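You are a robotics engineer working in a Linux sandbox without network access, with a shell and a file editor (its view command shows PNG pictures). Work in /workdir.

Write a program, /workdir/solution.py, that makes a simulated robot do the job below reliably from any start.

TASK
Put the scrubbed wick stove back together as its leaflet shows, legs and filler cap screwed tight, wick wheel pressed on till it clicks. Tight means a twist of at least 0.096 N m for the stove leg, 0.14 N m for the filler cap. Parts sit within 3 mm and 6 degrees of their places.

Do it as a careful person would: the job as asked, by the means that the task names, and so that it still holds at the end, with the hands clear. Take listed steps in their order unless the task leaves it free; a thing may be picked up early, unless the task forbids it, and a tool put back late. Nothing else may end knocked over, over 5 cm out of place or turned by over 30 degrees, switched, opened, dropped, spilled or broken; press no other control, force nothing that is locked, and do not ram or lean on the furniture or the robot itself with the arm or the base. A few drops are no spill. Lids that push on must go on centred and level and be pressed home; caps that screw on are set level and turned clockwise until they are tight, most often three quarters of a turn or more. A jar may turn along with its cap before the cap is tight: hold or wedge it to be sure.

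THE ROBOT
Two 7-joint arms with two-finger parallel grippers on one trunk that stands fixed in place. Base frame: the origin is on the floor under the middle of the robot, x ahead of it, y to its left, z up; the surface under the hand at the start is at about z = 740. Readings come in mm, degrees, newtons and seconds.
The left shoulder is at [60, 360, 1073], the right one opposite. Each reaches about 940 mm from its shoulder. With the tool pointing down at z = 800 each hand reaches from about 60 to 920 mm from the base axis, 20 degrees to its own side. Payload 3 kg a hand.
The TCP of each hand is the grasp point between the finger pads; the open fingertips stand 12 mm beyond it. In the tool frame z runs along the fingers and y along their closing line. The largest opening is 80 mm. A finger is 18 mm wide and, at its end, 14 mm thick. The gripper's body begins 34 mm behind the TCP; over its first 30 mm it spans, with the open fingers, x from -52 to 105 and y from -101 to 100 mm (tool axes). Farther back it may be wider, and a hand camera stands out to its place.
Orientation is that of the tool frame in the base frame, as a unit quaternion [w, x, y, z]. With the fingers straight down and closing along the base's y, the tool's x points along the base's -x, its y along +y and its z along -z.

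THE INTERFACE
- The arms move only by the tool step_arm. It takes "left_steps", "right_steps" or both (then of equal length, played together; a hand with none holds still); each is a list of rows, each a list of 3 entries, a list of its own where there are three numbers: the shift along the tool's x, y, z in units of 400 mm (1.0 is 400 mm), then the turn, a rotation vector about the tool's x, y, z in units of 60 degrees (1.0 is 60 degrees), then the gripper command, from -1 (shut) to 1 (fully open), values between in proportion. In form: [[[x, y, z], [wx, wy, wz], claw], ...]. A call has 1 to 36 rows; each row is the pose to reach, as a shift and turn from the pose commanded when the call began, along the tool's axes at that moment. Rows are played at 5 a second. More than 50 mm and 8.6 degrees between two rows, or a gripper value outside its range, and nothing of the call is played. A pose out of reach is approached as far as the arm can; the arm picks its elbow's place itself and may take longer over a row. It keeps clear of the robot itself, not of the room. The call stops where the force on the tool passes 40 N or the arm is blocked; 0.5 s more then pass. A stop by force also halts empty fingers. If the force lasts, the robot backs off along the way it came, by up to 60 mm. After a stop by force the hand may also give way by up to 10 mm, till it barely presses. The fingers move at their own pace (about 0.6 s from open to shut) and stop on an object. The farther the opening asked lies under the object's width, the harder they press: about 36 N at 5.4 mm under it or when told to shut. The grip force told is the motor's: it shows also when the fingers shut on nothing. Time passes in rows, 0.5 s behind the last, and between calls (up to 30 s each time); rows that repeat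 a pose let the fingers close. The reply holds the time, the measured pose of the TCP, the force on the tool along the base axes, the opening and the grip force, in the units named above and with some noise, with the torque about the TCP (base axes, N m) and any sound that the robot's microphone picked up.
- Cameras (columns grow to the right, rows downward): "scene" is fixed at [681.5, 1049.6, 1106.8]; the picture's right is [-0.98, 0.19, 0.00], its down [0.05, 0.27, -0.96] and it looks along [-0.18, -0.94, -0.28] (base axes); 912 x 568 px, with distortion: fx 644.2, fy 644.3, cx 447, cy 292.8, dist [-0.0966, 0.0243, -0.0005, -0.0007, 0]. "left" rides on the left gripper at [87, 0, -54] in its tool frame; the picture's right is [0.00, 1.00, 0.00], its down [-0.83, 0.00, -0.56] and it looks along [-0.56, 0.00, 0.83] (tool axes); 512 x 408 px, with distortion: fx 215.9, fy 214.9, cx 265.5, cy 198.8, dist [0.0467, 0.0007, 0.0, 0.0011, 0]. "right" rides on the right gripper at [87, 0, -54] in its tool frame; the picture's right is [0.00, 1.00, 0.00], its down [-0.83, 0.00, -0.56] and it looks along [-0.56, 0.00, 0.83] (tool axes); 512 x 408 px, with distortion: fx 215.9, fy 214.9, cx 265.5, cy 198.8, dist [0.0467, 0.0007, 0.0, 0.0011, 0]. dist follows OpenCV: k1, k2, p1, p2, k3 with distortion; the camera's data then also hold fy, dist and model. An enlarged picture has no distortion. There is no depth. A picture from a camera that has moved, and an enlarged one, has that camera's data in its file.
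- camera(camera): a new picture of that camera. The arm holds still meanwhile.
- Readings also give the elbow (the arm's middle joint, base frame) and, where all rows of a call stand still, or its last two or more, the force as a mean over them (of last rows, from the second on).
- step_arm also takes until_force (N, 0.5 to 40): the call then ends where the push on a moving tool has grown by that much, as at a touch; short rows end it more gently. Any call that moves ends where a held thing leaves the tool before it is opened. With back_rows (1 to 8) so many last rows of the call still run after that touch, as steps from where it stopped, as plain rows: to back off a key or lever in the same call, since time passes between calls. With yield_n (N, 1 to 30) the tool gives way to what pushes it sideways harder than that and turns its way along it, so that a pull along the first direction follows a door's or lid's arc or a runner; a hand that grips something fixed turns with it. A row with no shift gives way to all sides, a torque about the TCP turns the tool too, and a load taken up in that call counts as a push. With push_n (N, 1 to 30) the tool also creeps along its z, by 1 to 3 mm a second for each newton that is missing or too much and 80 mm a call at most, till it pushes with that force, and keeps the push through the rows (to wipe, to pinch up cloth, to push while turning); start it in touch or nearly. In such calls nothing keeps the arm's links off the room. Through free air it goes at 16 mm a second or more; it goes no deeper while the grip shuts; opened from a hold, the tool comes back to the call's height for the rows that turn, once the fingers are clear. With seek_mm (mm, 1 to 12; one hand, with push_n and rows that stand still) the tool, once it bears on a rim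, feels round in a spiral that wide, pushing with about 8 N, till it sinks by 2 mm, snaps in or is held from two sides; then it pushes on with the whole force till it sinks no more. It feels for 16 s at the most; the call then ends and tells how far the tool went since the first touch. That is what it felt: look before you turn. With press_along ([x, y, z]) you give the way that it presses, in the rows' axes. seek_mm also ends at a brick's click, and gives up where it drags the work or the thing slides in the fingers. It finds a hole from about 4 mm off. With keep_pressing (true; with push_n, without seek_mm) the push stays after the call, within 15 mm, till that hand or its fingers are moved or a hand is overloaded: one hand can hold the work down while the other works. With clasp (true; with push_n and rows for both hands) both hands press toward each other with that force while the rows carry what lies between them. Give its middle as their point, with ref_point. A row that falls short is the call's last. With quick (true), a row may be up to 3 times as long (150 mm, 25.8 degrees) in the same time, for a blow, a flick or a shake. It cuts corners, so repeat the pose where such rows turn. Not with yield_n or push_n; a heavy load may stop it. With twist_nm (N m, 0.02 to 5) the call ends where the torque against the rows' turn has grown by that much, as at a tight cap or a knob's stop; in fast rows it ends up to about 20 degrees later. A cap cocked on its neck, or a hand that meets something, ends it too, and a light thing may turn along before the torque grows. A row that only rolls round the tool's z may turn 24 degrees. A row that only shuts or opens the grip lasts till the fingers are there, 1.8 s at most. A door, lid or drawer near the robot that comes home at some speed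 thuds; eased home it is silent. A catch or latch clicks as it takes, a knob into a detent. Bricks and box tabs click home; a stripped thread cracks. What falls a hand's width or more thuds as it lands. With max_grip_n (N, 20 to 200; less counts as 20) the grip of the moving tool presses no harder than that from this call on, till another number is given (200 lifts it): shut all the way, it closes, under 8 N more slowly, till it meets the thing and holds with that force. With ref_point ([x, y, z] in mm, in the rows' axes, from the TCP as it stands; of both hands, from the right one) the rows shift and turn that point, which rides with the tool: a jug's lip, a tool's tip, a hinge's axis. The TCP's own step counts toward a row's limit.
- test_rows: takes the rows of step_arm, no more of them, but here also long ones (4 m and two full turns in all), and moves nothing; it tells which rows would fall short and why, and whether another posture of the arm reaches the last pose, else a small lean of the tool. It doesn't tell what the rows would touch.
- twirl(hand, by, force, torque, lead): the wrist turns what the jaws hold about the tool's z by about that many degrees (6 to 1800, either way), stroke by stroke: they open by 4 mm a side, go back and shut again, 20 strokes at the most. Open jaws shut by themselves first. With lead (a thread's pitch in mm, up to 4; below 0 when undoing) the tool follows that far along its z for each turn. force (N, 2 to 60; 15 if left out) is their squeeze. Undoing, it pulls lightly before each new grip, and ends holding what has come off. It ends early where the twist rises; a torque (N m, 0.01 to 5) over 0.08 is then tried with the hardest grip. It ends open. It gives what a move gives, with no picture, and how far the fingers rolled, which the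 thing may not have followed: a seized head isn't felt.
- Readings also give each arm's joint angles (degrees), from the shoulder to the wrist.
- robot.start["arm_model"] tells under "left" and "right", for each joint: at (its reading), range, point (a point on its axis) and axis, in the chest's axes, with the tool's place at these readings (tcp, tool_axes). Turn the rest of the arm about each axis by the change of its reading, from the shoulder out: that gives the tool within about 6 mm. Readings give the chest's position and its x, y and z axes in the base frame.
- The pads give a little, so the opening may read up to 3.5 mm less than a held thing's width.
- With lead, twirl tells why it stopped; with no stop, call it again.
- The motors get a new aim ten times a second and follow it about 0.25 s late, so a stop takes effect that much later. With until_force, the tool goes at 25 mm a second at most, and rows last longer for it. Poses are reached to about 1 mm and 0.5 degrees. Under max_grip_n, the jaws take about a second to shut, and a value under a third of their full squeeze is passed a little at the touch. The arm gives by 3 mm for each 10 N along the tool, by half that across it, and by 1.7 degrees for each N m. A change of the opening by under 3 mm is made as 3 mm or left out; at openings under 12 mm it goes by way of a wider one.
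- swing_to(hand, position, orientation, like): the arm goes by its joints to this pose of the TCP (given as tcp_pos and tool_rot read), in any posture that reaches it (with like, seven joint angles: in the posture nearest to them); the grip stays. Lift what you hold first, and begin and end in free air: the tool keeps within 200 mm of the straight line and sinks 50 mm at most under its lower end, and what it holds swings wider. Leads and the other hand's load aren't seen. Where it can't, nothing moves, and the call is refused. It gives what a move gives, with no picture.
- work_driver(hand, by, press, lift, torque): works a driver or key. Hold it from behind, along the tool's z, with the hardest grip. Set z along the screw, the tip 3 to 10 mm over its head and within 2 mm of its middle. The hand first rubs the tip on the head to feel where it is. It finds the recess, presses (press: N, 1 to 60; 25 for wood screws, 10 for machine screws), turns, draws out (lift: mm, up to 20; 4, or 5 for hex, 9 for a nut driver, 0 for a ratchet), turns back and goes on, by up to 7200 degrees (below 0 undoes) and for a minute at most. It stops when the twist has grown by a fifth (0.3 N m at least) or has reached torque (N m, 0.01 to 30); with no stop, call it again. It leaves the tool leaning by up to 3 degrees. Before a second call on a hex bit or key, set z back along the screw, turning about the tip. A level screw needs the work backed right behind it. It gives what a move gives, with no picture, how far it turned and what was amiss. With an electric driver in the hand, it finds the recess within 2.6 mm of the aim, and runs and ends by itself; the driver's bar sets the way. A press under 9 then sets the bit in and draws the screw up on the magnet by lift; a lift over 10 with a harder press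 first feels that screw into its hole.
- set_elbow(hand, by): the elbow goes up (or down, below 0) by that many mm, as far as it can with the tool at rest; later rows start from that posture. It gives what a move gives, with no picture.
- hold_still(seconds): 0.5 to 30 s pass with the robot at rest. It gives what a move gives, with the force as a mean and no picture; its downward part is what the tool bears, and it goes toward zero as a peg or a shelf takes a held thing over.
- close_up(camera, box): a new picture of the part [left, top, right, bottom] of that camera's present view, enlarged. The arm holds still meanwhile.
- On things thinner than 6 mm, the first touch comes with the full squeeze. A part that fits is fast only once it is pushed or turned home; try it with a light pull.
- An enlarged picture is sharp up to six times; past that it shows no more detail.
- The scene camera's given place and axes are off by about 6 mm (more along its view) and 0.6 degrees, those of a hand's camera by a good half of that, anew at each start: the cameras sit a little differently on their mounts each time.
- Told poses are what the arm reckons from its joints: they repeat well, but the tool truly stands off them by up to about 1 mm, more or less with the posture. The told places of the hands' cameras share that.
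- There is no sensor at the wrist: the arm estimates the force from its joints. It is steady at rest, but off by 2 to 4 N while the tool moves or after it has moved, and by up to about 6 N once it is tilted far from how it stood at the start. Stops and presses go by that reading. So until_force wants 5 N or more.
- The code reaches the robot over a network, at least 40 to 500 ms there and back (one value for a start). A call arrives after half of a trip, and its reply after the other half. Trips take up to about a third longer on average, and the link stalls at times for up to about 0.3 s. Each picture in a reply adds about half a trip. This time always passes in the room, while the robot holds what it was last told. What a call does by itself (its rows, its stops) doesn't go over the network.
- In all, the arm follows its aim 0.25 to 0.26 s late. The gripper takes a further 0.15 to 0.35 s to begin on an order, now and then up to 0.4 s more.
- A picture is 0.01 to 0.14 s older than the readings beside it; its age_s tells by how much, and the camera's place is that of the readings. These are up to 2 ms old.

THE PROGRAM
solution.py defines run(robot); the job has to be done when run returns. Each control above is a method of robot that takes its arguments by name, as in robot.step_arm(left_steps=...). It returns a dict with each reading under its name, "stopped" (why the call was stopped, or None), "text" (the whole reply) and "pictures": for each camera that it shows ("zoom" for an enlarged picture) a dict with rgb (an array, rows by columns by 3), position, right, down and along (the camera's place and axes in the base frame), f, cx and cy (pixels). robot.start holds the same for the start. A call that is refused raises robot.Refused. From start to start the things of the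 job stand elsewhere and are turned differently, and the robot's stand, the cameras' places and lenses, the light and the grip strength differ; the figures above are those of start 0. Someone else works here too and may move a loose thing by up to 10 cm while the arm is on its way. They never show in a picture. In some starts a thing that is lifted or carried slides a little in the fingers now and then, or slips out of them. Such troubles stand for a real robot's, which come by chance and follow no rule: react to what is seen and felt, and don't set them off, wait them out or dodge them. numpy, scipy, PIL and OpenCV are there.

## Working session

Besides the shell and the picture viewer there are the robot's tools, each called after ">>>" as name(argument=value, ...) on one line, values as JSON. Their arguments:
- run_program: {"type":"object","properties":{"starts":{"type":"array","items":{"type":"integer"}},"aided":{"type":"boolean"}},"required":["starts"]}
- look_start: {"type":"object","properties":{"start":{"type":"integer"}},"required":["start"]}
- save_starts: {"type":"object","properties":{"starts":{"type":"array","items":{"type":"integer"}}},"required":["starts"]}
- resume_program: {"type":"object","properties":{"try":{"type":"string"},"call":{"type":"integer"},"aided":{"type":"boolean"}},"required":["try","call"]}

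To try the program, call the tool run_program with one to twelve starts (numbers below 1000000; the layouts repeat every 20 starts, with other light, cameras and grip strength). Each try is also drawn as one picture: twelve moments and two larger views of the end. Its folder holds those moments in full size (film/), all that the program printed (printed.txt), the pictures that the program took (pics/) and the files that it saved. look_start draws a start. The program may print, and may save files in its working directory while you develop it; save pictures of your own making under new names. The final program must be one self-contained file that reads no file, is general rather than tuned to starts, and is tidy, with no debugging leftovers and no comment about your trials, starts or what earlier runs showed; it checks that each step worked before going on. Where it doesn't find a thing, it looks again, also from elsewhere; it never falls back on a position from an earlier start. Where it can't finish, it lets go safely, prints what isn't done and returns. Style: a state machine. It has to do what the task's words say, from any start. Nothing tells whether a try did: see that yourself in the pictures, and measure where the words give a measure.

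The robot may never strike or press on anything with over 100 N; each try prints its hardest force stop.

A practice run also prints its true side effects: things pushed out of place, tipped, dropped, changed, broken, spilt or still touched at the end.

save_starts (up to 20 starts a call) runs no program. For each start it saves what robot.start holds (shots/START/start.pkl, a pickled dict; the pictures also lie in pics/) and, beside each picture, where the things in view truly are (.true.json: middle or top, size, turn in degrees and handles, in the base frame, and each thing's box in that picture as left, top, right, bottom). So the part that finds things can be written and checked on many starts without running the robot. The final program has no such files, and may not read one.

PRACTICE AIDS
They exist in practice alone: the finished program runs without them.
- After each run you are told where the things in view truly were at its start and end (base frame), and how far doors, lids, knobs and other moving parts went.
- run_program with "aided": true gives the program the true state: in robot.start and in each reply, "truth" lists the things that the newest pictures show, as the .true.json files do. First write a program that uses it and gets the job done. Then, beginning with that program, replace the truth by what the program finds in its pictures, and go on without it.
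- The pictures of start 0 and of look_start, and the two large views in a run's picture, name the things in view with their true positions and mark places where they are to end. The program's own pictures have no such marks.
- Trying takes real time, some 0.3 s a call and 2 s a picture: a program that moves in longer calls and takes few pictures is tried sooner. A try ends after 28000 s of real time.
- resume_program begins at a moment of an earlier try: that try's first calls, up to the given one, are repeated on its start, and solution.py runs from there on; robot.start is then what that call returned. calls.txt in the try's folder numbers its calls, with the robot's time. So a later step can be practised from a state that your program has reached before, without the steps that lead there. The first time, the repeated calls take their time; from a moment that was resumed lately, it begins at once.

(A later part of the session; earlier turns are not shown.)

```bash
cd /workdir; cat src/60_job.py
```

```text
# -------------------------------------------------------------------------------- state machine


class State(Enum):
    CALIBRATE = auto()
    SURVEY = auto()
    CHOOSE = auto()
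    LOCATE = auto()
    PLAN = auto()
    PICK = auto()
    CARRY = auto()
    SEAT = auto()
    FASTEN = auto()
    RELEASE = auto()
    VERIFY = auto()
    RECOVER = auto()
    FINISH = auto()
    DONE = auto()


FIRST_LOOKS = [(540, 30), (460, -120), (460, 200), (640, 0)]                    # in the base frame
CALIBRATION_VIEWS = [(0, 30, 310), (-70, 5, 280), (0, -15, 290), (50, 15, 270)]  # yaw, pitch, distance
SURVEY_STATIONS = [(-80, 70), (-60, 240), (-80, 410), (-50, 530), (60, 380), (60, 190), (60, 10)]  # from the tank
SURVEY_SHIFTS = [(0, 0), (-35, -70), (45, -40), (-20, 30)]
PITCHES = range(-150, 151, 15)
PARKING_HEIGHT = 1280
FLOOR = 185             # above the mat, where the hand clears even a part that it doesn't know of
SEEN = 0.5              # the share of its edges that must show for a part to be where it is thought
AWKWARD = 18            # the cost of a plan above which other ways are weighed
MOST_TROUBLES = 8       # for one part


class Assembly:
    """The state machine: each state is a method that returns the next one."""

    def __init__(self, robot):
        self.robot = robot
        self.arms = [Arm(robot, "left"), Arm(robot, "right")]
        self.todo = [replace(step, spots=list(step.spots)) for step in LEAFLET]
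        self.tank = self.bench = self.site = self.thing = self.move = None
        self.holding = False
        self.surveys = self.troubles = self.attempts = 0

    def run(self, state=State.CALIBRATE):
        while state is not State.DONE:
            try:
                state = getattr(self, state.name.lower())()
            except (Trouble, self.robot.Refused) as trouble:
                print(f"{state.name.lower()}: {trouble}")
                self.troubles += 1
                if state is State.FINISH:
                    return
                state = State.RECOVER if self.troubles < MOST_TROUBLES + 3 else State.FINISH

    @property
    def step(self):
        return self.todo[0]

    # ----- moving about

    def park(self, arm):
        middle = 0 if self.tank is None else self.tank[1, 3]
        goal = hand_pose((450, middle + arm.sign * 420, PARKING_HEIGHT))
        if np.linalg.norm(goal - arm.tool) > 10:
            self.travel(arm, goal)

    def use(self, arm):
        """Makes an arm the working one; the other gets out of its way."""
        self.park(self.arms[arm is self.arms[0]])
        self.arm = arm

    def way(self, arm, start, goal, load=np.zeros((0, 3))):
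        """The two poses, over start and over goal, between which the hand and its load cross the bench."""
        level = TABLE_HEIGHT + 400
        if self.site:
            points = np.vstack([HAND_BODY[::4], finger_points(80)[::8], load[::len(load) // 300 + 1]])
            rows = [placed(T, (*T[:2, 3], 0)) for T in [start] + arm.route([goal], start=start)]
            lowest = min(apply(T, points)[:, 2].min() for T in rows)
            level = max(self.site.rise(points, rows) + 25, self.bench.level + FLOOR - 15 - lowest)
        return [raised(T, max(level - T[2, 3], 0)) for T in (start, goal)]

    def travel(self, arm, goal, load=np.zeros((0, 3))):
        """Up, across, and slowly down."""
        up, over = self.way(arm, arm.tool, goal, load)
        arm.go(up, over, pace=30.0 if len(load) else 40.0)
        if over[2, 3] > goal[2, 3] + 0.5:
            arm.creep(goal)

    def inspect(self, margin):
        """Two close views of the thing from different sides."""
        views, hull = [], apply(self.thing.pose, self.thing.shape.hull)
        for goal in self.site.viewpoints(self.arm, self.bench.level + FLOOR):
            self.travel(self.arm, goal)
            views.append(self.arm.look(hull, margin))
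        return views

    def places(self):
        """The free places of the present step."""
        return [self.bench.tank.pose @ pose((*spot, self.step.height), EZ * self.step.yaw) for spot in self.step.spots]

    def nearest_place(self, T):
        return min(enumerate(self.places()), key=lambda entry: np.linalg.norm((entry[1] - T)[:2, 3]))

    # ----- states

    def calibrate(self):
        """Finds the tank, and by it how each camera sits on its hand."""
        for arm in self.arms:
            self.use(arm)
            if arm.calibrated:
                continue
            centre = self.first_look() if self.tank is None else apply(self.tank, EZ * TANK_TOP)
            views, poses = [], []
            for yaw, pitch, distance in CALIBRATION_VIEWS:
                goals = [arm.aimed(centre, distance, share * yaw * arm.sign, pitch) for share in (1, 0.7, 0.4, 0)]
                arm.go(next((goal for goal in goals if arm.can_follow([goal])), goals[-1]))
                views.append(arm.look(centre + EZ * 10, 105))
                starts = poses[-1:] or [pose(centre - EZ * TANK_TOP, EZ * turn) for turn in range(0, 60, 8)]
                T, _ = max((slide(views[-1], TANK.shape, T, 24) for T in starts), key=lambda hit: hit[1])
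                poses.append(fit(views[-1:], TANK.shape, T, (5, 5, 6, 0.4, 0.4, 4), 3))
                centre = apply(poses[-1], EZ * TANK_TOP)
            mount, tank = calibrate_mount(views, poses)
            if support(views, TANK.shape, tank) < 0.8:
                self.tank = None
                raise Trouble("the views of the tank don't agree")
            arm.mount, arm.calibrated, self.tank = mount, True, tank
        return State.SURVEY

    def first_look(self):
        for x, y in FIRST_LOOKS:
            self.travel(self.arm, hand_pose((x, y, 1200), 0, 12))
            centre = rough_tank(self.arm.overview(), TABLE_HEIGHT + MAT_THICKNESS + TANK_TOP)
            if centre is not None:
                return centre
        raise Trouble("the tank is not to be seen")

    def survey(self):
        """Finds every loose thing; where some are missing or in doubt, it adds views from elsewhere."""
        views = []
        for _ in range(2):
            views += self.overviews(SURVEY_SHIFTS[self.surveys % len(SURVEY_SHIFTS)])
            self.surveys += 1
            bench = self.bench = self.bench or Bench(self.tank, views)
            bench.things = [thing for thing in bench.things if thing.seated]
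            if self.surveys > 1 and not bench.track_stove(views, []):
                bench.track_stove(views, [], reach=110)
            certain = True
            for kind, count in STOCK.items():
                count -= sum(thing.kind is kind for thing in bench.things)
                spots = bench.spots(np.clip(kind.shape.radius / 6, 2.5, 4.5))
                found = search(views, kind, bench, bench.things, spots, count)[:count] if count else []
                bench.things += [thing for thing in found if thing.likeness > 0.35]
                certain &= kind is SOCKET or sum(thing.likeness > 0.56 for thing in found) == count
            self.site = Site(bench)
            if certain:
                break
        return State.CHOOSE

    def overviews(self, shift):
        views = []
        for arm in sorted(self.arms, key=lambda arm: arm is not self.arm):
            self.use(arm)
            arm.aim_jaws(80)
            own = []
            for x, y in np.add(SURVEY_STATIONS, shift):
                level = hand_pose((0, 0, 0), 0, 8)
                eye = self.tank[:3, 3] + (x, np.maximum(arm.sign * y, -480), 400)
                self.travel(arm, placed(level, eye - (level @ arm.mount)[:3, 3]))
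                own.append(arm.overview())
            arm.white = white_of(own)
            for view in own:
                view.white = arm.white
            views += own
        return views

    def choose(self):
        """Takes the next part; those that lie go first, as a leaning hand needs room on the stove."""
        if not self.todo:
            return State.FINISH
        loose = [thing for thing in self.bench.things if thing.kind is self.step.kind and not thing.seated]
        if not loose:
            raise Trouble(f"no {self.step.kind.name} is to be seen")
        self.thing = min(loose, key=lambda thing: (thing.tries, thing.likeness < 0.56, thing.tilt < 45, thing.middle[1]))
        self.thing.tries += 1
        self.use(self.arms[int(self.thing.middle[1] < self.bench.tank.pose[1, 3] - 30)])
        return State.LOCATE

    def locate(self):
        """Measures where the part is now."""
        thing, others = self.thing, self.bench.others(self.thing)
        self.site = Site(self.bench, thing)
        self.arm.aim_jaws(80)
        self.views = self.inspect(25)
        masks = [view.unclaimed(thing.kind.tint, others) for view in self.views]
        found = [settle(self.views, masks, thing.kind, thing.pose, others)]
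        if found[0].likeness < SURE or thing.tilt > 5:
            spots = grid_over(thing.middle - 24, thing.middle + 24, 2)
            found += search(self.views, thing.kind, self.bench, others, spots, 1)
        best = max(found, key=lambda seen: seen.likeness)
        if best.likeness < 0.4:
            raise Trouble(f"the {thing.kind.name} is not where it was")
        thing.pose, thing.likeness = best.pose, best.likeness
        return State.PLAN

    def plan(self):
        """Chooses arm, grasp and target: the part's place or, failing that, a rest for a better grasp."""
        step, thing, site = self.step, self.thing, self.site
        arms = sorted(self.arms, key=lambda arm: arm is not self.arm)
        homes = [raised(T @ spin(yaw), step.proud) for T in self.places() for yaw in range(0, 360, step.kind.period or 10)]
        pitches = [0] if step.torque else [pitch for pitch in PITCHES if abs(pitch) <= STEEPEST]
        self.move = self.first_in_reach(site.plans(arms, np.array(homes), pitches, True))
        if not self.move or self.move.cost > AWKWARD:
            if any(other.kind is thing.kind and not other.seated and other.tries < min(thing.tries, 2)
                   for other in self.bench.things):
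                return State.CHOOSE
            detours = site.plans(arms, site.rests([0]), PITCHES, False)
            self.move = self.first_in_reach(detours + [self.move] * bool(self.move))
        if not self.move and thing.tilt > 45:
            self.move = self.first_in_reach(site.plans(arms, site.rests([90, -90]), PITCHES, False))
        if not self.move:
            raise Trouble(f"no way to take the {thing.kind.name}")
        self.use(self.move.arm)
        return State.PICK

    def first_in_reach(self, plans):
        """The cheapest plan whose whole way the arm can follow."""
        plans = sorted(plans, key=lambda plan: plan.cost)
        for _ in range(14):
            if not plans:
                break
            plan = plans[0]
            there = self.way(plan.arm, plan.arm.tool, plan.grasp)
            onward = self.way(plan.arm, plan.grasp, plan.release, apply(plan.held, self.thing.shape.hull))
            if plan.arm.can_follow([*there, plan.grasp, *onward, plan.release]):
                return plan
            plans = [other for other in plans if not other.resembles(plan)]
        return None

    def pick(self):
        """Has a last look from just above the part, takes it and lifts it."""
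        arm, thing, move = self.arm, self.thing, self.move
        shape, others = thing.shape, self.bench.others(thing)
        hull = apply(thing.pose, shape.hull)
        arm.aim_jaws(move.width + GRASP_ROOM)
        self.travel(arm, raised(move.grasp, hull[:, 2].max() + 28 - move.grasp[2, 3]))
        view = arm.look(hull, 8)
        seen = fit([view], shape, thing.pose, (1.5, 1.5, 0, 0, 0, 0), 2.5, placed(np.eye(4), thing.middle), others)
        if support([view], shape, seen, others, 0.8) < SEEN - 0.1:
            raise Trouble(f"the {thing.kind.name} has moved")
        grasp = seen @ inverse(thing.pose) @ move.grasp
        thing.pose = seen
        arm.creep(placed(grasp, (*grasp[:2, 3], arm.tool[2, 3] - 8)))
        arm.creep(grasp)
        arm.creep(grasp)
        arm.set_jaws(0)
        if not -4 < arm.opening - move.width < 3:
            raise Trouble(f"the jaws shut to {arm.opening:.1f} mm on the {thing.kind.name}")
        move.held = placed(inverse(arm.tool) @ grasp @ move.held, apply(inverse(arm.tool) @ grasp, move.held[:3, 3]))
        move.held[1, 3] = (inverse(grasp) @ seen)[1, 3]
        self.holding, self.attempts = True, 0
        if arm.feel(raised(arm.tool, 25), 18):
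            raise Trouble(f"the {thing.kind.name} is stuck")
        return State.CARRY

    def load(self):
        return apply(self.move.held, self.thing.shape.surface[::7])

    def hover(self, margin, gap):
        """The tool pose at which the part hangs a gap above all that is within margin of its target."""
        return raised(self.move.release, gap + max(self.site.rise(self.load(), [self.move.release], margin), 0))

    def carry(self):
        """Brings the part over its target."""
        self.travel(self.arm, self.hover(20, 14), self.load())
        self.sight()
        return State.SEAT

    def sight(self):
        """Measures in one picture how the part sits in the hand and where the stove is."""
        arm, thing, move = self.arm, self.thing, self.move
        shape, tank = thing.shape, self.bench.tank
        around = apply(move.target, circle(0, 0, 10, 45, 8))
        view = arm.look(np.vstack([apply(arm.tool @ move.held, shape.hull), around]), 6)
        held = measure_in_hand(view, thing.kind, move.held)
        if held is None:
            raise Trouble(f"the {thing.kind.name} does not show in the hand")
        move.held, thing.pose = held, view.tool @ held
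        if self.move.homeward:
            before = tank.pose
            self.bench.track_stove([view], [thing])
            move.target = tank.pose @ inverse(before) @ move.target

    def seat(self):
        """Lowers the part by feel; where it lands on a rim, the hand feels round for the way in."""
        arm, move = self.arm, self.move
        self.attempts += 1
        arm.creep(placed(move.release, (*move.release[:2, 3], self.hover(20, 14)[2, 3])))
        arm.creep(self.hover(6, 4))
        self.sight()
        arm.creep(self.hover(6, 3))
        fastened = self.move.homeward and (self.step.torque or self.step.clicks)
        arm.sounds = ""
        arm.feel(raised(move.release, -4 if fastened else 0), 7, pace=2.5)
        if self.move.homeward and self.height_left() > 2.5:
            arm.seek(4, 8)
        if self.height_left() < 2.5 or not self.move.homeward:
            return State.FASTEN if fastened else State.RELEASE
        if self.attempts >= 3:
            raise Trouble(f"the {self.thing.kind.name} does not go into its place")
        arm.go(raised(arm.tool, self.hover(20, 14)[2, 3] - arm.tool[2, 3]), pace=8)
        return State.CARRY

    def height_left(self):
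        return (self.arm.tool @ self.move.held - self.move.target)[2, 3]

    def fasten(self):
        """Presses the part on till it clicks, or screws it on till it is tight."""
        arm, step = self.arm, self.step
        if step.clicks:
            for force in (30, 34):
                if not arm.sounds:
                    arm.feel(raised(arm.tool, -20), force, pace=1.0)
            if not arm.sounds:
                raise Trouble(f"the {step.kind.name} did not click")
            return State.RELEASE
        self.holding = False
        for _ in range(3):
            reply = arm.read(self.robot.twirl(hand=arm.side, by=1440, force=15, torque=step.torque, lead=step.pitch))
            arm.aim_jaws(arm.opening)
            if "torque asked" in (reply["stopped"] or ""):
                return State.RELEASE
        raise Trouble(f"the {step.kind.name} does not get tight")

    def release(self):
        """Opens as far as there is room and lifts the hand off."""
        arm, thing = self.arm, self.thing
        thing.pose = self.move.target
        if self.holding:
            arm.play([raised(arm.tool, np.clip(0.3 * (arm.force[2] - 3), 0, 10))] * 2)
            openings = self.move.width + np.array([12, 8, 5])
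            arm.set_jaws(next((opening for opening in openings
                               if self.site.rise(finger_points(opening), [arm.tool], 1) < 0), openings[-1]))
            self.holding = False
        arm.creep(raised(arm.tool, 30))
        return State.VERIFY if self.move.homeward else State.LOCATE

    def verify(self):
        """Looks whether the part sits in its place; one that is off is taken again."""
        thing, step, others = self.thing, self.step, self.bench.others(self.thing)
        thing.pose = raised(thing.pose, -step.proud)
        self.views = self.inspect(40)
        self.bench.track_stove(self.views, [thing])
        poses = [fit(self.views, thing.shape, raised(thing.pose, lift), (3, 3, 3, 3, 3, 3 if thing.kind.period else 0),
                     3, screens=others) for lift in (0, 5, 10)]
        thing.pose = max(poses, key=lambda T: support(self.views, thing.shape, T, others))
        if support(self.views, thing.shape, thing.pose, others, 0.8) < SEEN:
            raise Trouble(f"the {thing.kind.name} does not show in its place")
        index, place = self.nearest_place(thing.pose)
        off = inverse(place) @ thing.pose
        yaw = abs(wrap(heading(off[:3, 0]), thing.kind.period)) if thing.kind.period else 0
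        print(f"{thing.kind.name}: {np.linalg.norm(off[:3, 3]):.1f} mm, {max(thing.tilt, yaw):.0f} degrees off")
        if np.linalg.norm(off[:3, 3]) > (2.4 if thing.tries == 1 else 3) or max(thing.tilt, yaw) > 5:
            if not (step.torque or step.clicks):
                thing.tries += 1
                self.troubles += 1
                return State.PLAN if self.troubles < MOST_TROUBLES else State.FINISH
        thing.seated, self.troubles = True, 0
        self.site = Site(self.bench)
        del step.spots[index]
        if not step.spots:
            del self.todo[0]
        return State.CHOOSE

    def recover(self):
        """Gets the hand clear; a part that it still holds is set down on the mat."""
        arm = self.arm
        if self.holding and arm.opening < self.move.width - 4:
            self.holding = False
        if self.holding and self.move.homeward:
            rests = self.site.rests([0])
            cost = self.site.cost(arm, rests @ inverse(self.move.held), arm.opening) if len(rests) else [BARRED]
            if min(cost) < BARRED:
                self.move.target, self.move.homeward = rests[np.argmin(cost)], False
                return State.CARRY
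        self.holding = False
        arm.set_jaws(arm.opening + 6)
        arm.go(raised(arm.tool, 60), pace=10)
        if self.troubles >= MOST_TROUBLES:
            return State.FINISH
        return State.SURVEY if all(arm.calibrated for arm in self.arms) else State.CALIBRATE

    def finish(self):
        """Tells what is left undone and takes both hands away."""
        for step in self.todo:
            print(f"not done: {len(step.spots)} x {step.kind.name}")
        for arm in sorted(self.arms, key=lambda arm: arm is not self.arm):
            self.park(arm)
        return State.DONE


def run(robot):
    Assembly(robot).run()
```

```bash
cd /workdir; cat src/30_vision.py
```

```text
# --------------------------------------------------------------------------------------- vision


# Ranges of log(red / blue), log(green^2 / (red * blue)) and brightness, with the mat taken as white.
TINTS = {"blue": ((-9, -0.5), (-0.4, 0.4), (0.1, 9)), "red": ((0.5, 9), (-9, -0.4), (0.15, 9)),
         "brass": ((0.3, 9), (0.17, 9), (0.25, 9)), "green": ((-9, 0.25), (0.25, 9), (0.05, 9)),
         "black": ((-0.4, 0.4), (-0.3, 0.25), (0, 0.42)), "steel": ((-0.35, -0.06), (-0.2, 0.1), (0.5, 9)),
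         "grey": ((-0.05, 0.25), (-0.1, 0.12), (0.1, 0.68)), "white": ((-0.08, 0.14), (-0.1, 0.12), (0.6, 9)),
         "wick": ((-0.15, 0.22), (-0.15, 0.2), (0.45, 9))}


class View:
    """A picture without distortion, and the pose of the hand that took it."""

    def __init__(self, picture, tool, mount, opening, white):
        self.rgb = picture["rgb"]
        self.smooth = cv2.GaussianBlur(self.rgb.astype(np.float32), (0, 0), 0.8)
        self.focal, self.centre = picture["f"], np.array([picture["cx"], picture["cy"]])
        self.tool, self.mount, self.opening, self.white = tool, mount, opening, white
        self.masks = {}

    @property
    def camera(self):
        return self.tool @ self.mount

    @property
    def eye(self):
        return self.camera[:3, 3]

    def project(self, points):
        q = apply(inverse(self.camera), points)
        return self.focal * q[..., :2] / np.maximum(q[..., 2:], 1) + self.centre

    def ray(self, pixel):
        return unit(self.camera[:3, :3] @ np.append((np.asarray(pixel) - self.centre) / self.focal, 1))

    def on_plane(self, pixel, z):
        ray = self.ray(pixel)
        return self.eye + ray * (z - self.eye[2]) / ray[2]

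    def pixels_per_mm(self, point):
        return self.focal / max(apply(inverse(self.camera), point)[2], 1)

    def inside(self, pixels, margin=3):
        size = np.array(self.rgb.shape[1::-1])
        return ((pixels >= margin) & (pixels <= size - 1 - margin)).all(-1)

    def outline(self, shape, T, screens=()):
        """Visible edge points of a shape at T: in its own frame, in pixels, and their normals."""
        own, tangents = shape.edges(apply(inverse(T), self.eye))
        points = apply(T, own)
        pixels = self.project(points)
        along = self.project(points + 0.1 * tangents @ T[:3, :3].T) - pixels
        normals = along[:, ::-1] * (1, -1) / (np.linalg.norm(along, axis=1, keepdims=True) + 1e-9)
        seen = self.inside(pixels) & ~behind_fingers(self, points)
        seen[seen] = ~screened(points[seen], self.eye, screens)
        return own[seen], pixels[seen], normals[seen]

    def mask(self, tint):
        if tint not in self.masks:
            balanced = self.smooth / self.white
            balanced = balanced / np.percentile(balanced.max(2), 80) + 0.025
            red, green, blue = np.moveaxis(balanced, 2, 0)
            traits = [np.log(red / blue), np.log(green ** 2 / (red * blue)), balanced.max(2)]
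            if tint == "brass":     # shaded wood leans the same way, but less and over wide areas
                traits[1] -= np.clip(ndimage.grey_opening(cv2.blur(traits[1], (5, 5)), 15), 0, 0.35)
            inside = [(low <= trait) & (trait <= high) for trait, (low, high) in zip(traits, TINTS[tint])]
            self.masks[tint] = np.all(inside, 0).astype(np.float32)
        return self.masks[tint]

    def unclaimed(self, tint, things):
        """The mask of a tint, without the pixels that known things of a like tint cover."""
        mask = self.mask(tint).copy()
        for thing in things:
            if thing.kind.tint == tint or {thing.kind.tint, tint} == {"black", "grey"}:
                pixels = self.project(apply(thing.pose, thing.shape.surface))
                free = np.ones_like(mask)
                columns, rows = np.round(pixels[self.inside(pixels, 0)]).astype(int).T
                free[rows, columns] = 0
                mask *= cv2.erode(free, np.ones((2 * int(min(self.pixels_per_mm(thing.middle), 12)) + 3,) * 2))
        return mask

    def sample(self, image, pixels):
        """The image's values at an array of pixels of any shape."""
        flat = pixels.reshape(-1, 2).astype(np.float32)
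        rows = np.pad(flat, ((0, 256 - len(flat) % 256), (0, 0))).reshape(-1, 256, 2)
        values = cv2.remap(image, rows, None, cv2.INTER_LINEAR, borderMode=cv2.BORDER_REPLICATE)
        return values.reshape(-1, *image.shape[2:])[:len(flat)].reshape(pixels.shape[:-1] + image.shape[2:])


def screened(points, eye, screens):
    """Whether one of the things stands between each point and eye."""
    hidden = np.zeros(len(points), bool)
    rays = points - eye
    rays /= np.linalg.norm(rays, axis=1, keepdims=True)
    for thing in screens:
        aside = np.linalg.norm(np.cross(rays, thing.middle - eye), axis=1)
        near = aside < np.hypot(thing.shape.radius, thing.shape.height / 2)
        if near.any():
            back = inverse(thing.pose)
            hidden[near] |= thing.shape.hides(apply(back, points[near]), apply(back, eye))
    return hidden


def white_of(views):
    """The colour of the mat, which is the palest large thing in the views."""
    colours = np.vstack([view.smooth.reshape(-1, 3) for view in views])
    paleness = colours.min(1)
    low, high = np.percentile(paleness, (72, 92))
    return np.median(colours[(low <= paleness) & (paleness <= high)], 0)


def finger_boxes(opening):
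    """Opposite corners of the boxes that make up the two fingers, in the tool frame."""
    layers = [(9, 0, 14, -7, 12), (9.5, 6, 19, -13, -7), (10, 10, 23, -19, -13), (10.5, 11, 26, -34, -19)]
    return [((-half, min(ys), z0), (half, max(ys), z1))
            for half, inner, outer, z0, z1 in layers for side in (-1, 1)
            for ys in [(side * (opening / 2 + inner), side * (opening / 2 + outer))]]


def behind_fingers(view, points, margin=1.2):
    """Whether the fingers of the hand that took the view cover each point."""
    boxes = np.array(finger_boxes(view.opening))
    eye = view.mount[:3, 3]
    rays = apply(inverse(view.tool), points) - eye
    rays = np.where(abs(rays) < 1e-6, 1e-6, rays)
    a, b = (boxes[:, :1] - margin - eye) / rays, (boxes[:, 1:] + margin - eye) / rays
    enter, leave = np.minimum(a, b).max(2), np.maximum(a, b).min(2)
    return ((enter < leave) & (enter < 1.05)).any(0)


def match_edges(view, shape, T, reach, screens=()):
    """For each model edge point, the picture's edge within reach pixels along its normal."""
    own, pixels, normals = view.outline(shape, T, screens)
    if len(own) == 0:
        return own, pixels, normals, np.zeros(0), np.zeros(0)
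    steps = np.arange(-reach - 1, reach + 1.01, 0.5)
    across = pixels[:, None] + normals[:, None] * steps[:, None]
    along = (normals[:, ::-1] * (-1, 1))[:, None]
    profile = sum(view.sample(view.smooth, across + k * along) for k in (-1.5, 0, 1.5)) / 3
    slope = np.linalg.norm(profile[:, 2:] - profile[:, :-2], axis=2)
    peak = (slope[:, 1:-1] >= slope[:, 2:]) & (slope[:, 1:-1] > slope[:, :-2])
    merit = peak * np.sqrt(slope[:, 1:-1]) * np.exp(-0.5 * (steps[2:-2] / (0.6 * reach)) ** 2)
    best, rows = merit.argmax(1) + 1, np.arange(len(own))
    before, strength, after = slope[rows, best - 1], slope[rows, best], slope[rows, best + 1]
    fraction = np.clip(0.5 * (before - after) / np.minimum(before - 2 * strength + after, -1e-6), -0.5, 0.5)
    offset = steps[best + 1] + 0.5 * fraction
    return own, pixels + normals * offset[:, None], normals, offset, strength * (merit.max(1) > 0)


def edge_equations(view, T, match, tolerance):
    """Misses in pixels, their weights, the points, and how the misses grow as the points move."""
    own, found, normals, _, strength = match
    points = apply(T, own)
    q = apply(inverse(view.camera), points)
    miss = ((view.project(points) - found) * normals).sum(1)
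    slope = np.column_stack([normals, -(normals * q[:, :2]).sum(1) / q[:, 2]]) * view.focal / q[:, 2:]
    weight = np.clip((strength - 1.5) / 5, 0, 1) / (1 + (miss / tolerance) ** 2)
    return miss, weight, points, slope @ view.camera[:3, :3].T


def twist_columns(points, slope, frame):
    """Derivatives of the misses by a shift along and a turn about the axes of a frame."""
    R = frame[:3, :3]
    return np.hstack([slope @ R, np.radians(np.cross(points - frame[:3, 3], slope) @ R)])


def fit(views, shape, T, spread, reach=3.0, frame=None, screens=()):
    """Refines a pose on the edges in the views, from up to reach mm away.

    spread tells how far the pose may be off: along, then about the axes of the frame.
    """
    middle = apply(T, shape.middle)
    frame = placed(T, middle) if frame is None else frame
    prior = np.diag(1 / np.maximum(spread, 1e-3) ** 2)
    twist, start = np.zeros(6), T
    scale = [view.pixels_per_mm(middle) for view in views]
    for share in (1, 0.7, 0.5, 0.3, 0.15, 0):
        reaches = [np.clip(share * reach * s, 2, 30) for s in scale]
        matches = [match_edges(view, shape, T, r, screens) for view, r in zip(views, reaches)]
        for _ in range(3):
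            H, g = prior.copy(), prior @ twist
            for view, match, r in zip(views, matches, reaches):
                miss, weight, points, slope = edge_equations(view, T, match, max(0.6, r / 4))
                J = twist_columns(points, slope, frame)
                H += 0.2 * (J.T * weight) @ J
                g += 0.2 * (J.T * weight) @ miss
            twist -= np.linalg.solve(H, g)
            T = frame @ pose(twist[:3], twist[3:]) @ inverse(frame) @ start
    return T


def support(views, shape, T, screens=(), slack=0.5):
    """The share of the shape's visible edges that the views confirm to within slack mm."""
    votes = []
    for view in views:
        pixels = max(1.3, slack * view.pixels_per_mm(apply(T, shape.middle)))
        *_, offset, strength = match_edges(view, shape, T, 2 * pixels, screens)
        votes += list(np.clip((strength - 1.5) / 3, 0, 1) * (abs(offset) < pixels))
    return np.mean(votes) if len(votes) >= 20 else 0.0


def measure_in_hand(view, kind, held):
    """The pose in the tool frame of a part that was last held so; None if it is gone."""
    twist = 1.5 if kind.period or kind.grip.offset else 0

    def attempt(start, spread):
        T = fit([view], kind.shape, view.tool @ start, spread, 2.5, view.tool)
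        return support([view], kind.shape, T), inverse(view.tool) @ T

    share, best = attempt(held, (1.2, 0.5, 0.6, 1.5, 2.5, twist))
    if share < 0.65:
        down = -view.tool[2, :3] * (1, 0, 1)
        slid = max((attempt(pose(down * slip, EY * turn) @ held, (2, 0.5, 2, 3, 5, twist))
                    for slip in (0, 3, 6, 10) for turn in (-20, -10, 0, 10, 20)), key=lambda result: result[0])
        if slid[0] > share + 0.12:
            share, best = slid
    return best if share > 0.3 else None


def slide(view, shape, T, reach, screens=()):
    """The level shift of T, within reach mm, that lays its outline best on the picture's edges."""
    own, pixels, normals = view.outline(shape, T, screens)
    if len(own) < 20:
        return T, 0.0
    keep = slice(None, None, max(1, len(own) // 150))
    points, normals = apply(T, own[keep]), normals[keep]
    step = max(1.5 / view.pixels_per_mm(points.mean(0)), reach / 30)
    blurred = cv2.GaussianBlur(view.smooth, (0, 0), 0.5 * step * view.pixels_per_mm(points.mean(0)))
    line = np.arange(-reach, reach + step / 2, step)
    shifts = np.array([(x, y, 0) for x in line for y in line])
    pixels = view.project(points + shifts[:, None])
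    contrast = np.linalg.norm(view.sample(blurred, pixels + normals) - view.sample(blurred, pixels - normals), axis=2)
    merit = (np.sqrt(np.minimum(contrast, 40)) * view.inside(pixels)).mean(1)
    return pose(shifts[merit.argmax()]) @ T, merit.max()


def calibrate_mount(views, poses):
    """The camera's mount and the tank's pose that reconcile the tank poses fitted view by view."""
    turn = max(range(0, 360, 60), key=lambda turn: sum(
        support([view], TANK.shape, T @ spin(turn), slack=1.5) for view, T in zip(views, poses)))
    poses = [fit([view], TANK.shape, T @ spin(turn), (5, 5, 8, 0.5, 0.5, 2), 2) for view, T in zip(views, poses)]
    matches = [match_edges(view, TANK.shape, T, 2) for view, T in zip(views, poses)]
    tank = pose(poses[0][:3, 3], EZ * heading(poses[0][:3, 0]))
    mount, drift = views[0].mount, np.zeros(12)
    prior = np.diag(1 / np.array([50, 50, 50, 0.01, 0.01, 10, 4, 4, 4, 0.4, 0.4, 0.4]) ** 2)
    for tolerance in (30, 10, 3, 1, 0.6, 0.6):
        H, g = prior.copy(), prior @ drift
        for view, match in zip(views, matches):
            miss, weight, points, slope = edge_equations(view, tank, match, tolerance)
            J = np.hstack([twist_columns(points, slope, tank), -twist_columns(points, slope, view.camera)])
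            H += 0.05 * (J.T * weight) @ J
            g += 0.05 * (J.T * weight) @ miss
        change = -np.linalg.solve(H, g)
        drift += change
        tank, mount = tank @ pose(change[:3], change[3:6]), mount @ pose(change[6:9], change[9:])
        for view in views:
            view.mount = mount
    return mount, tank


def plan_view(view, image, z, corner, size, step):
    """The image as it lies on the level plane at z: rows run along x, columns along y."""
    x, y = np.meshgrid(*(corner[k] + step * np.arange(int(size[k] / step)) for k in (0, 1)), indexing="ij")
    pixels = view.project(np.stack([x, y, np.full(x.shape, z)], -1))
    return view.sample(image, pixels), view.inside(pixels, 1)


def rough_tank(view, z):
    """Middle of the largest green disc at height z, or None where there is none of the tank's size."""
    corner, step = view.eye[:2] - (400, 600), 3.0
    plan, seen = plan_view(view, view.smooth, z, corner, (900, 1200), step)
    green = (plan[..., 1] > 1.25 * plan[..., 0] + 3) & (plan[..., 1] > 1.1 * plan[..., 2]) & seen
    green = ndimage.binary_fill_holes(ndimage.binary_closing(green, iterations=3))
    depth = ndimage.distance_transform_edt(green) * step
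    if depth.max() < 0.9 * TANK.shape.radius:
        return None
    return np.append(corner + step * np.array(np.unravel_index(depth.argmax(), depth.shape)), z)
```

```bash
cd /workdir; cat src/32_bench.py; cat dev/debug.py dev/build.py
```

```text
# ---------------------------------------------------------------------------------------- bench


TABLE_HEIGHT = 740.0
LEAFLET_GAP = 55        # the leaflet leans back from this far behind the mat
WALL_GAP = 195          # a wall runs this far right of the mat
SURE = 0.7              # the likeness at which a search looks no further


class Relief:
    """The height of everything on the bench, in cells of a millimetre."""

    def __init__(self, corner, heights):
        self.corner, self.heights = corner, heights

    def cells(self, points):
        return tuple(np.clip(points[..., k] - self.corner[k] + 0.5, 0, self.heights.shape[k] - 1).astype(int)
                     for k in (0, 1))

    def under(self, points):
        return self.heights[self.cells(points)]

    def with_things(self, things):
        heights = self.heights.copy()
        for thing in things:
            points = apply(thing.pose, thing.shape.surface)
            np.maximum.at(heights, self.cells(points), points[:, 2].astype(np.float32))
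        return Relief(self.corner, heights)

    def widened(self, *margins):
        """A relief with a layer for each margin, in which everything is wider by that much."""
        brushes = [cv2.getStructuringElement(cv2.MORPH_ELLIPSE if margin < 12 else cv2.MORPH_RECT, (2 * margin + 1,) * 2)
                   for margin in margins]
        return Relief(self.corner, np.dstack([cv2.dilate(self.heights, brush) for brush in brushes]))

    def gaps(self, points, poses):
        """For each pose and layer, how high above the relief the lowest of the points stays."""
        return np.array([(placed_points[:, 2:] - self.under(placed_points).reshape(len(points), -1)).min(0)
                         for T in poses for placed_points in [apply(T, points)]])

    def resting(self, shape, T, shifts):
        """The level shifts of T, each given the height that sets the shape down on the relief."""
        points = apply(T, shape.hull) + shifts[:, None] * (1, 1, 0)
        return np.column_stack([shifts[:, :2], (self.under(points) - points[..., 2]).max(1)])


class Stove:
    """The tank and what is seated on it, as one shape in the tank's frame."""

    middle = EZ * TANK_TOP

    def __init__(self, tank, things):
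        self.parts = [Thing(thing.kind, inverse(tank.pose) @ thing.pose) for thing in things if thing.seated]

    def edges(self, eye):
        points, tangents = [], []
        for part in self.parts:
            own, along = part.shape.edges(apply(inverse(part.pose), eye))
            points.append(apply(part.pose, own))
            tangents.append(along @ part.pose[:3, :3].T)
        points, tangents = np.vstack(points), np.vstack(tangents)
        seen = ~screened(points, eye, self.parts)
        return points[seen], tangents[seen]


class Bench:
    """The table with its mat, the tank, and the things as they were last seen."""

    def __init__(self, tank, views):
        self.tank = Thing(TANK, tank, seated=True)
        self.things = [self.tank]
        self.level = tank[2, 3]
        corner, size = np.round(tank[:2, 3]) - (350, 750), (900, 1500)
        votes = sum(np.prod(plan_view(view, view.mask("white"), self.level, corner, size, 1), 0) for view in views)
        pale = cv2.morphologyEx((votes > 0.9).astype(np.uint8), cv2.MORPH_OPEN, np.ones((21, 21)))
        pale |= Relief(corner, np.zeros(size, np.float32)).with_things(self.things).heights > 0
        labels = ndimage.label(pale)[0]
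        counts = [(labels == labels[350, 750]).sum(axis) for axis in (1, 0)]
        self.mat = corner + np.transpose([np.flatnonzero(count > 0.3 * count.max())[[0, -1]] for count in counts])
        self.lay_out()

    def lay_out(self):
        """The ground that things rest on, and the room that the hands keep out of."""
        corner = self.mat[0] - 300
        (front, right), (back, left) = (self.mat - corner).astype(int)
        heights = np.full((back + 300, left + 300), self.level - MAT_THICKNESS, np.float32)
        heights[front:back + 1, right:left + 1] = self.level
        self.ground = Relief(corner, cv2.erode(heights, np.ones((9, 9))))
        rows, columns = np.indices(heights.shape, np.float32)
        leaflet = np.clip(1.7 * (rows - back - LEAFLET_GAP), 0, 280)
        self.room = Relief(corner, np.float32(heights + leaflet + 900 * (columns < right - WALL_GAP)))

    def others(self, thing):
        return [other for other in self.things if other is not thing]

    def spots(self, step):
        """A grid over the mat and the table around it."""
        return grid_over(*(self.mat + [(-70, -190), (60, 190)]), step)

    def track_stove(self, views, screens, reach=2.5):
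        """Moves the stove to where the views show it; returns whether they do."""
        stove, T = Stove(self.tank, self.things), self.tank.pose
        if reach > 10:
            view = min(views, key=lambda view: np.linalg.norm(view.project(self.tank.middle) - view.centre))
            T = max((slide(view, stove, T @ spin(yaw), reach) for yaw in range(-28, 29, 7)), key=lambda hit: hit[1])[0]
            T = fit(views, stove, T, (6, 6, 0, 0, 0, 4), 6, screens=screens)
        T = fit(views, stove, T, (1.5, 1.5, 0, 0, 0, 0.5), 2.5, screens=screens)
        if support(views, stove, T, screens, 1.0) < 0.5:
            return False
        motion = T @ inverse(self.tank.pose)
        for thing in self.things:
            if thing.seated:
                thing.pose = motion @ thing.pose
        return True


def grid_over(low, high, step):
    x, y = np.meshgrid(np.arange(low[0], high[0], step), np.arange(low[1], high[1], step))
    return np.column_stack([x.ravel(), y.ravel(), np.zeros(x.size)])


def turns_at(kind, tilt):
    """The orientations to try for a kind of part that rests at a tilt."""
    shape = kind.shape
    sweep = max(shape.height / 2, shape.radius) * np.sin(np.radians(tilt))
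    headings = np.linspace(0, 360, int(np.clip(1.3 * sweep, 8, 60)) if sweep > 1 else 1, endpoint=False)
    return [spin(angle) @ pose(turn=EY * tilt) for angle in headings]


def painted(kind, T):
    """Points of a part that show its tint; steel shows it only where it faces up."""
    points = apply(T, kind.shape.painted)
    return points[points[:, 2] > points[:, 2].max() - 15] if kind.tint == "steel" else points


def best_two(scores):
    """The mean of the two best views' scores."""
    return np.sort(scores, 0)[-2:].mean(0)


def contrast_merit(view, shape, T, shifts):
    """How well the outline lies on the picture's edges, for each shift of T."""
    merit = np.zeros(len(shifts))
    tiles = shifts[:, :2] // 100 @ (1, 1000)
    for tile in np.unique(tiles):
        chosen = tiles == tile
        there = pose(shifts[chosen].mean(0)) @ T
        own, _, normals = view.outline(shape, there)
        if len(own) >= 20:
            keep = np.linspace(0, len(own) - 1, 48).astype(int)
            pixels = view.project(apply(T, own[keep]) + shifts[chosen, None])
            across = normals[keep] * max(1.5, 1.2 * view.pixels_per_mm(there[:3, 3]))
            contrast = view.sample(view.smooth, pixels + across) - view.sample(view.smooth, pixels - across)
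            merit[chosen] = np.sqrt(np.minimum(np.linalg.norm(contrast, axis=2) / 50, 1)).mean(1)
    return merit


def guesses(views, masks, kind, tilt, relief, spots):
    """Poses at which a part would rest on the relief and match the views, the likeliest first."""
    turns = [placed(T, -painted(kind, T).mean(0)) for T in turns_at(kind, tilt)]
    centres = spots + EZ * (relief.under(spots) - apply(turns[0], kind.shape.hull)[:, 2].min())[:, None]
    span = np.linalg.norm(painted(kind, turns[0]), axis=1).min() + 6
    near = []
    for view, mask in zip(views, masks):
        gap, at = cv2.distanceTransform((mask == 0).astype(np.uint8), cv2.DIST_L2, 3), view.project(centres)
        near.append((view.sample(gap, at) < span * view.pixels_per_mm(centres.mean(0))) & view.inside(at, 0))
    likely = best_two(near) >= (0.5 if kind.wick else 1)
    found = []
    for T in turns:
        shifts = relief.resting(kind.shape, T, spots[likely])
        merit = np.zeros((len(views), len(shifts)))
        for row, view, mask, shown in zip(merit, views, masks, np.array(near)[:, likely]):
            at = view.project(painted(kind, T) + shifts[shown, None])
            row[shown] = (view.sample(mask, at) * view.inside(at)).mean(1)
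        colour = best_two(merit)
        keep = np.argsort(-colour)[:min(6000 // len(turns) + 100, (colour > 0.25).sum())]
        merit, shifts = np.sqrt(merit[:, keep]), shifts[keep]
        for row, view in zip(merit, views):
            row[row > 0] *= contrast_merit(view, kind.shape, T, shifts[row > 0])
            if kind.wick:
                row *= 0.3 + 0.7 * view.sample(view.mask("wick"), view.project(apply(T, EZ * kind.wick) + shifts))
        found += [(value, T, shift) for value, shift in zip(best_two(merit), shifts)]
    return (pose(shift) @ T for _, T, shift in sorted(found, key=lambda entry: -entry[0]))


def refine(views, kind, T, screens, lean, reach):
    """Fits a part that is near T, letting it lean by about so many degrees."""
    shape = kind.shape
    across = unit(np.cross(EZ, T[:3, 2] + 1e-3 * EX))
    frame = pose(apply(T, shape.middle), EZ * heading(across))
    turns = (lean / 3, 0, lean) if abs(T[2, 2]) < 0.1 else (lean, lean, 2 * lean * abs(T[:2, 2]).max())
    T = fit(views, shape, T, (6, 6, 2.5 if lean else 1.5, *turns), reach, frame, screens)
    if kind.period:
        yaws = np.arange(-kind.period / 2, kind.period / 2, 2.5)
        T = max((T @ spin(yaw) for yaw in yaws), key=lambda T: support(views, shape, T, screens, 1.0))
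        T = fit(views, shape, T, (3, 3, 1.5, lean, lean, 3), 2.5, screens=screens)
    return T


def likeness(views, masks, kind, T, screens):
    """How well the views confirm a part by its edges, its colour and its standing out, from 0 to 1."""
    shape, scores = kind.shape, []
    for view, mask in zip(views, masks):
        points = painted(kind, T)
        pixels = view.project(points)
        seen = view.inside(pixels) & ~screened(points, view.eye, screens) & ~behind_fingers(view, points)
        if seen.mean() > 0.3:
            halo = view.project(apply(T, shape.halo[shape.beside(shape.halo, apply(inverse(T), view.eye))]))
            wick = view.sample(view.mask("wick"), view.project(apply(T, [EZ * kind.wick])))[0] if kind.wick else 1
            scores.append((support([view], shape, T, screens), view.sample(mask, pixels[seen]).mean(), wick,
                           view.sample(mask, halo).sum() / max(len(halo), 1)))
    if not scores:
        return 0.0
    edges, colour, wick, halo = np.transpose(scores)
    doubt = 1 if len(scores) >= min(2, len(views)) else 0.6
    return float(doubt * edges.mean() * np.sqrt((colour.max() + best_two(colour)) / 2 * (0.3 + 0.7 * wick.mean())
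                                                * min(1.2 - halo.mean(), 1)))


def settle(views, masks, kind, T, screens, reach=3.5):
    """The part that the views show near T; it is taken as upright unless it clearly leans."""
    shares = [view.inside(view.project(painted(kind, T))).mean() for view in views]
    near = [views[k] for k in np.argsort(shares)[-4:] if shares[k] > 0]
    options = [(refine(near, kind, T, screens, 10, reach), 0.9 if T[2, 2] > 0.9 else 1.0)]
    if T[2, 2] > 0.97:
        upright = turned(T, swing(T[:3, 2], EZ), apply(T, kind.shape.points.mean(0)))
        options.append((refine(near, kind, upright, screens, 0, reach), 1.0))
    elif abs(T[2, 2]) < 0.5:
        options.append((refine(near, kind, turned(T, EZ * 180, painted(kind, T).mean(0)), screens, 10, reach), 1.0))
    things = [Thing(kind, T, trust * likeness(views, masks, kind, T, screens)) for T, trust in options]
    return max(things, key=lambda thing: thing.likeness)


def search(views, kind, bench, known, spots, count):
    """The things of a kind that the views show at the spots, beside the known ones; the best first."""
    shape, relief, found = kind.shape, bench.ground.with_things(known), []
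    for rank, tilt in enumerate(kind.tilts):
        sure = [thing for thing in found if thing.likeness > SURE]
        if rank > 1 and len(sure) >= count:
            break
        masks, tried = [view.unclaimed(kind.tint, known + sure[:count - 1]) for view in views], []
        for T in guesses(views, masks, kind, tilt, relief, spots):
            middle = apply(T, shape.middle)
            axes = [axis for at, axis in tried if np.linalg.norm(at - middle) < max(shape.radius, 15)]
            if len(axes) < 3 and all(angle_between(axis, T[:3, 2]) > 15 for axis in axes):
                tried.append((middle, T[:3, 2]))
                found = distinct(found + [settle(views, masks, kind, T, known)])
                if len(tried) > 2 * max(count - len(sure), 0) + 2:
                    break
    return found


def distinct(things):
    """The best of the things, without those that overlap a better one."""
    kept, cores = [], np.zeros((0, 3))
    for thing in sorted(things, key=lambda thing: -thing.likeness):
        core = apply(thing.pose, np.outer(np.linspace(0.1, 0.9, 7), 2 * thing.shape.middle))
        if (np.linalg.norm(core[:, None] - cores, axis=2) > 1.7 * thing.shape.radius).all():
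            kept.append(thing)
            cores = np.vstack([cores, core])
    return kept


import pickle, time, base64, traceback, zlib
np.set_printoptions(precision=2, suppress=True, linewidth=200)
LOG = open('log.txt', 'w'); META = []; SNAPS = []; RESUME = None
KINDS = {k.name: k for k in [TANK, *STOCK]}
def log(*a): print(*a, file=LOG, flush=True)
class Proxy:
    def __init__(s, robot): s.r, s.n, s.start, s.Refused, s.t = robot, 0, robot.start, robot.Refused, 0
    def __getattr__(s, name):
        def call(**k):
            s.n += 1
            try: r = getattr(s.r, name)(**k)
            except s.Refused as e: log(f'    #{s.n} {name} REFUSED {e}'); raise
            s.t = r.get('t', s.t)
            opts = {a: np.round(b, 2).tolist() if not isinstance(b, str) else b for a, b in k.items() if 'steps' not in a}
            if name == 'test_rows':
                if 'fall short' in r['text']: log(f'    #{s.n} test_rows', r['text'][:150].replace('\n', ' '))
            elif name != 'close_up':
                side = k.get('hand') or ('left' if 'left_steps' in k else 'right')
                extra = ' | '.join(l for l in r['text'].split('\n') if not l.startswith(('left', 'right', 't:', 'chest')))
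                if r['stopped'] or extra.strip() or name != 'step_arm' or 'push_n' in k or k.get('until_force', 12) != 12:
                    log(f"    #{s.n} {name} {opts} p{r[side+'_tcp_pos']} F{r[side+'_contact_force']} w{r[side+'_gripper_width']} {extra[:260]}")
            return r
        return call
def snap(A):
    d = dict(arms=[(a.mount, a.white, a.calibrated, a.claw, a.sounds, a.chain.__dict__, {k: (v if k != 'rgb' else v.shape) for k, v in a.lens.items()}) for a in A.arms], arm=A.arms.index(A.arm),
             todo=[(s.kind.name, list(s.spots)) for s in A.todo], simple={k: getattr(A, k) for k in ('tank', 'holding', 'surveys', 'troubles', 'attempts')})
    if A.bench:
        d['things'] = [(t.kind.name, t.pose, t.likeness, t.seated, t.tries) for t in A.bench.things]
        d['bench'] = (A.bench.level, A.bench.mat); d['thing'] = A.bench.things.index(A.thing) if A.thing in A.bench.things else None
    if A.move: d['move'] = dict(A.move.__dict__, arm=A.arms.index(A.move.arm))
    return pickle.dumps(d)
def restore(robot, blob):
    d = pickle.loads(blob); A = Assembly.__new__(Assembly); A.robot = robot; A.arms = []
    for side, (mount, white, cal, claw, sounds, chain, lens) in zip(('left', 'right'), d['arms']):
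        c = Chain.__new__(Chain); c.__dict__.update(chain); keep = Chain.__init__
        Chain.__init__ = lambda s, *a: s.__dict__.update(chain)
        robot.start.setdefault('pictures', {})[side] = dict(lens, rgb=np.zeros(lens['rgb']))
        a = Arm(robot, side); Chain.__init__ = keep
        a.mount, a.white, a.calibrated, a.claw, a.sounds = mount, white, cal, claw, sounds; A.arms.append(a)
    A.arm = A.arms[d['arm']]; A.__dict__.update(d['simple']); A.bench = A.site = A.thing = A.move = None
    A.todo = [replace(next(s for s in LEAFLET if s.kind.name == n), spots=sp) for n, sp in d['todo']]
    if 'things' in d:
        b = A.bench = Bench.__new__(Bench); b.things = [Thing(KINDS[n], *r) for n, *r in d['things']]; b.tank = b.things[0]
        b.level, b.mat = d['bench']; b.lay_out()
        A.thing = b.things[d['thing']] if d['thing'] is not None else None; A.site = Site(b, A.thing)
    if 'move' in d: A.move = Plan(**dict(d['move'], arm=A.arms[d['move']['arm']]))
    return A
def run(robot):
    P = Proxy(robot); first = State.CALIBRATE
    if RESUME: P.n, first = RESUME[0], State[RESUME[1]]
    A = restore(P, zlib.decompress(base64.b64decode(RESUME[2]))) if RESUME else Assembly(P)
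    shoot = Arm.shoot
    def shoot2(s, box):
        v = shoot(s, box); META.append(dict(call=P.n, state=len(SNAPS) - 1, f=v.focal, cx=v.centre[0], cy=v.centre[1], tool=v.tool, mount=v.mount, opening=v.opening, white=v.white, side=s.side)); return v
    Arm.shoot = shoot2
    G = globals(); mih, ts = measure_in_hand, Bench.track_stove
    def mih2(view, kind, held):
        r = mih(view, kind, held)
        if r is not None: log(f'    #{P.n} in hand: shift', (r - held)[:3, 3], 'turn', turn_of(r @ inverse(held)), 'support %.2f' % support([view], kind.shape, view.tool @ r))
        return r
    def ts2(s, views, screens, **k):
        b = s.tank.pose; r = ts(s, views, screens, **k)
        log('    stove', r, (s.tank.pose - b)[:2, 3], 'yaw %.2f' % heading(s.tank.pose[:3, 0]), 'support %.2f' % support(views, Stove(s.tank, s.things), s.tank.pose, screens, 1.0)); return r
    G['measure_in_hand'], Bench.track_stove = mih2, ts2
    pr = print
    def wrap_state(name):
        f = getattr(A, name)
        def g():
            SNAPS.append((P.n, name.upper(), snap(A))); t0 = time.time()
            pickle.dump((META, SNAPS), open('meta.pkl', 'wb'))
            log(f'[{len(SNAPS)-1}] #{P.n} t{P.t:.0f} {name.upper()}', A.thing.kind.name if A.thing and name not in ('choose', 'survey') else '')
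            before = A.thing.pose.copy() if A.thing else None
            try: r = f()
            except (Trouble, P.Refused) as e: log('  !!!!', e); raise
            except Exception: log(traceback.format_exc()); raise
            finally: pickle.dump((META, SNAPS), open('meta.pkl', 'wb'))
            th, m = A.thing, A.move
            if name == 'calibrate': log('    tank', A.tank[:3, 3], heading(A.tank[:3, 0]))
            if name == 'survey': log('   ', '; '.join(f'{t.kind.name[-7:]} {t.middle.round().astype(int).tolist()} {t.tilt:.0f} l{t.likeness:.2f}' for t in A.bench.things if not t.seated and t.kind is not SOCKET), f'{time.time()-t0:.0f}s')
            if name == 'locate': log('    at', th.middle, 'by', th.middle - apply(before, th.shape.middle), f'tilt {th.tilt:.1f} like {th.likeness:.2f} {time.time()-t0:.0f}s')
            if name == 'plan' and m: log(f'    {m.arm.side} cost {m.cost:.1f} yaw {yaw_of(m.grasp):.0f}>{yaw_of(m.release):.0f} lean {lean_of(m.grasp):.0f}>{lean_of(m.release):.0f} home {m.homeward} -> {r.name}')
            if name == 'pick': log('    last look', (th.pose - before)[:3, 3], 'width', A.arm.opening, 'joints', A.arm.joints.round())
            if name in ('seat', 'fasten'): log(f'    left {A.height_left():.1f} side', (A.arm.tool @ m.held - m.target)[:2, 3], 'F', A.arm.force)
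            if name == 'verify':
                rel = inverse(A.bench.tank.pose) @ th.pose; log('    sits', rel[:3, 3], f'tilt {th.tilt:.1f} support {support(A.views, th.shape, th.pose, A.bench.others(th), .8):.2f}')
            return r
        setattr(A, name, g)
    for s in State:
        if s is not State.DONE: wrap_state(s.name.lower())
    t0 = time.time(); A.run(first); log('END', P.t, round(time.time() - t0))
import sys,glob,pickle,base64,zlib
src=''.join(open(f).read() for f in sorted(glob.glob('/workdir/src/*.py')))
if len(sys.argv)>1 and sys.argv[1]=='final': open('/workdir/solution.py','w').write(src); sys.exit()
dbg=open('/workdir/dev/debug.py').read()
if len(sys.argv)>2:
    n,name,blob=pickle.load(open(sys.argv[1]+'/meta.pkl','rb'))[1][int(sys.argv[2])]
    dbg=dbg.replace('RESUME = None',f'RESUME = ({n},{name!r},{base64.b64encode(zlib.compress(blob))!r})'); print('resume at call',n,name)
open('/workdir/solution.py','w').write(src+dbg)
```

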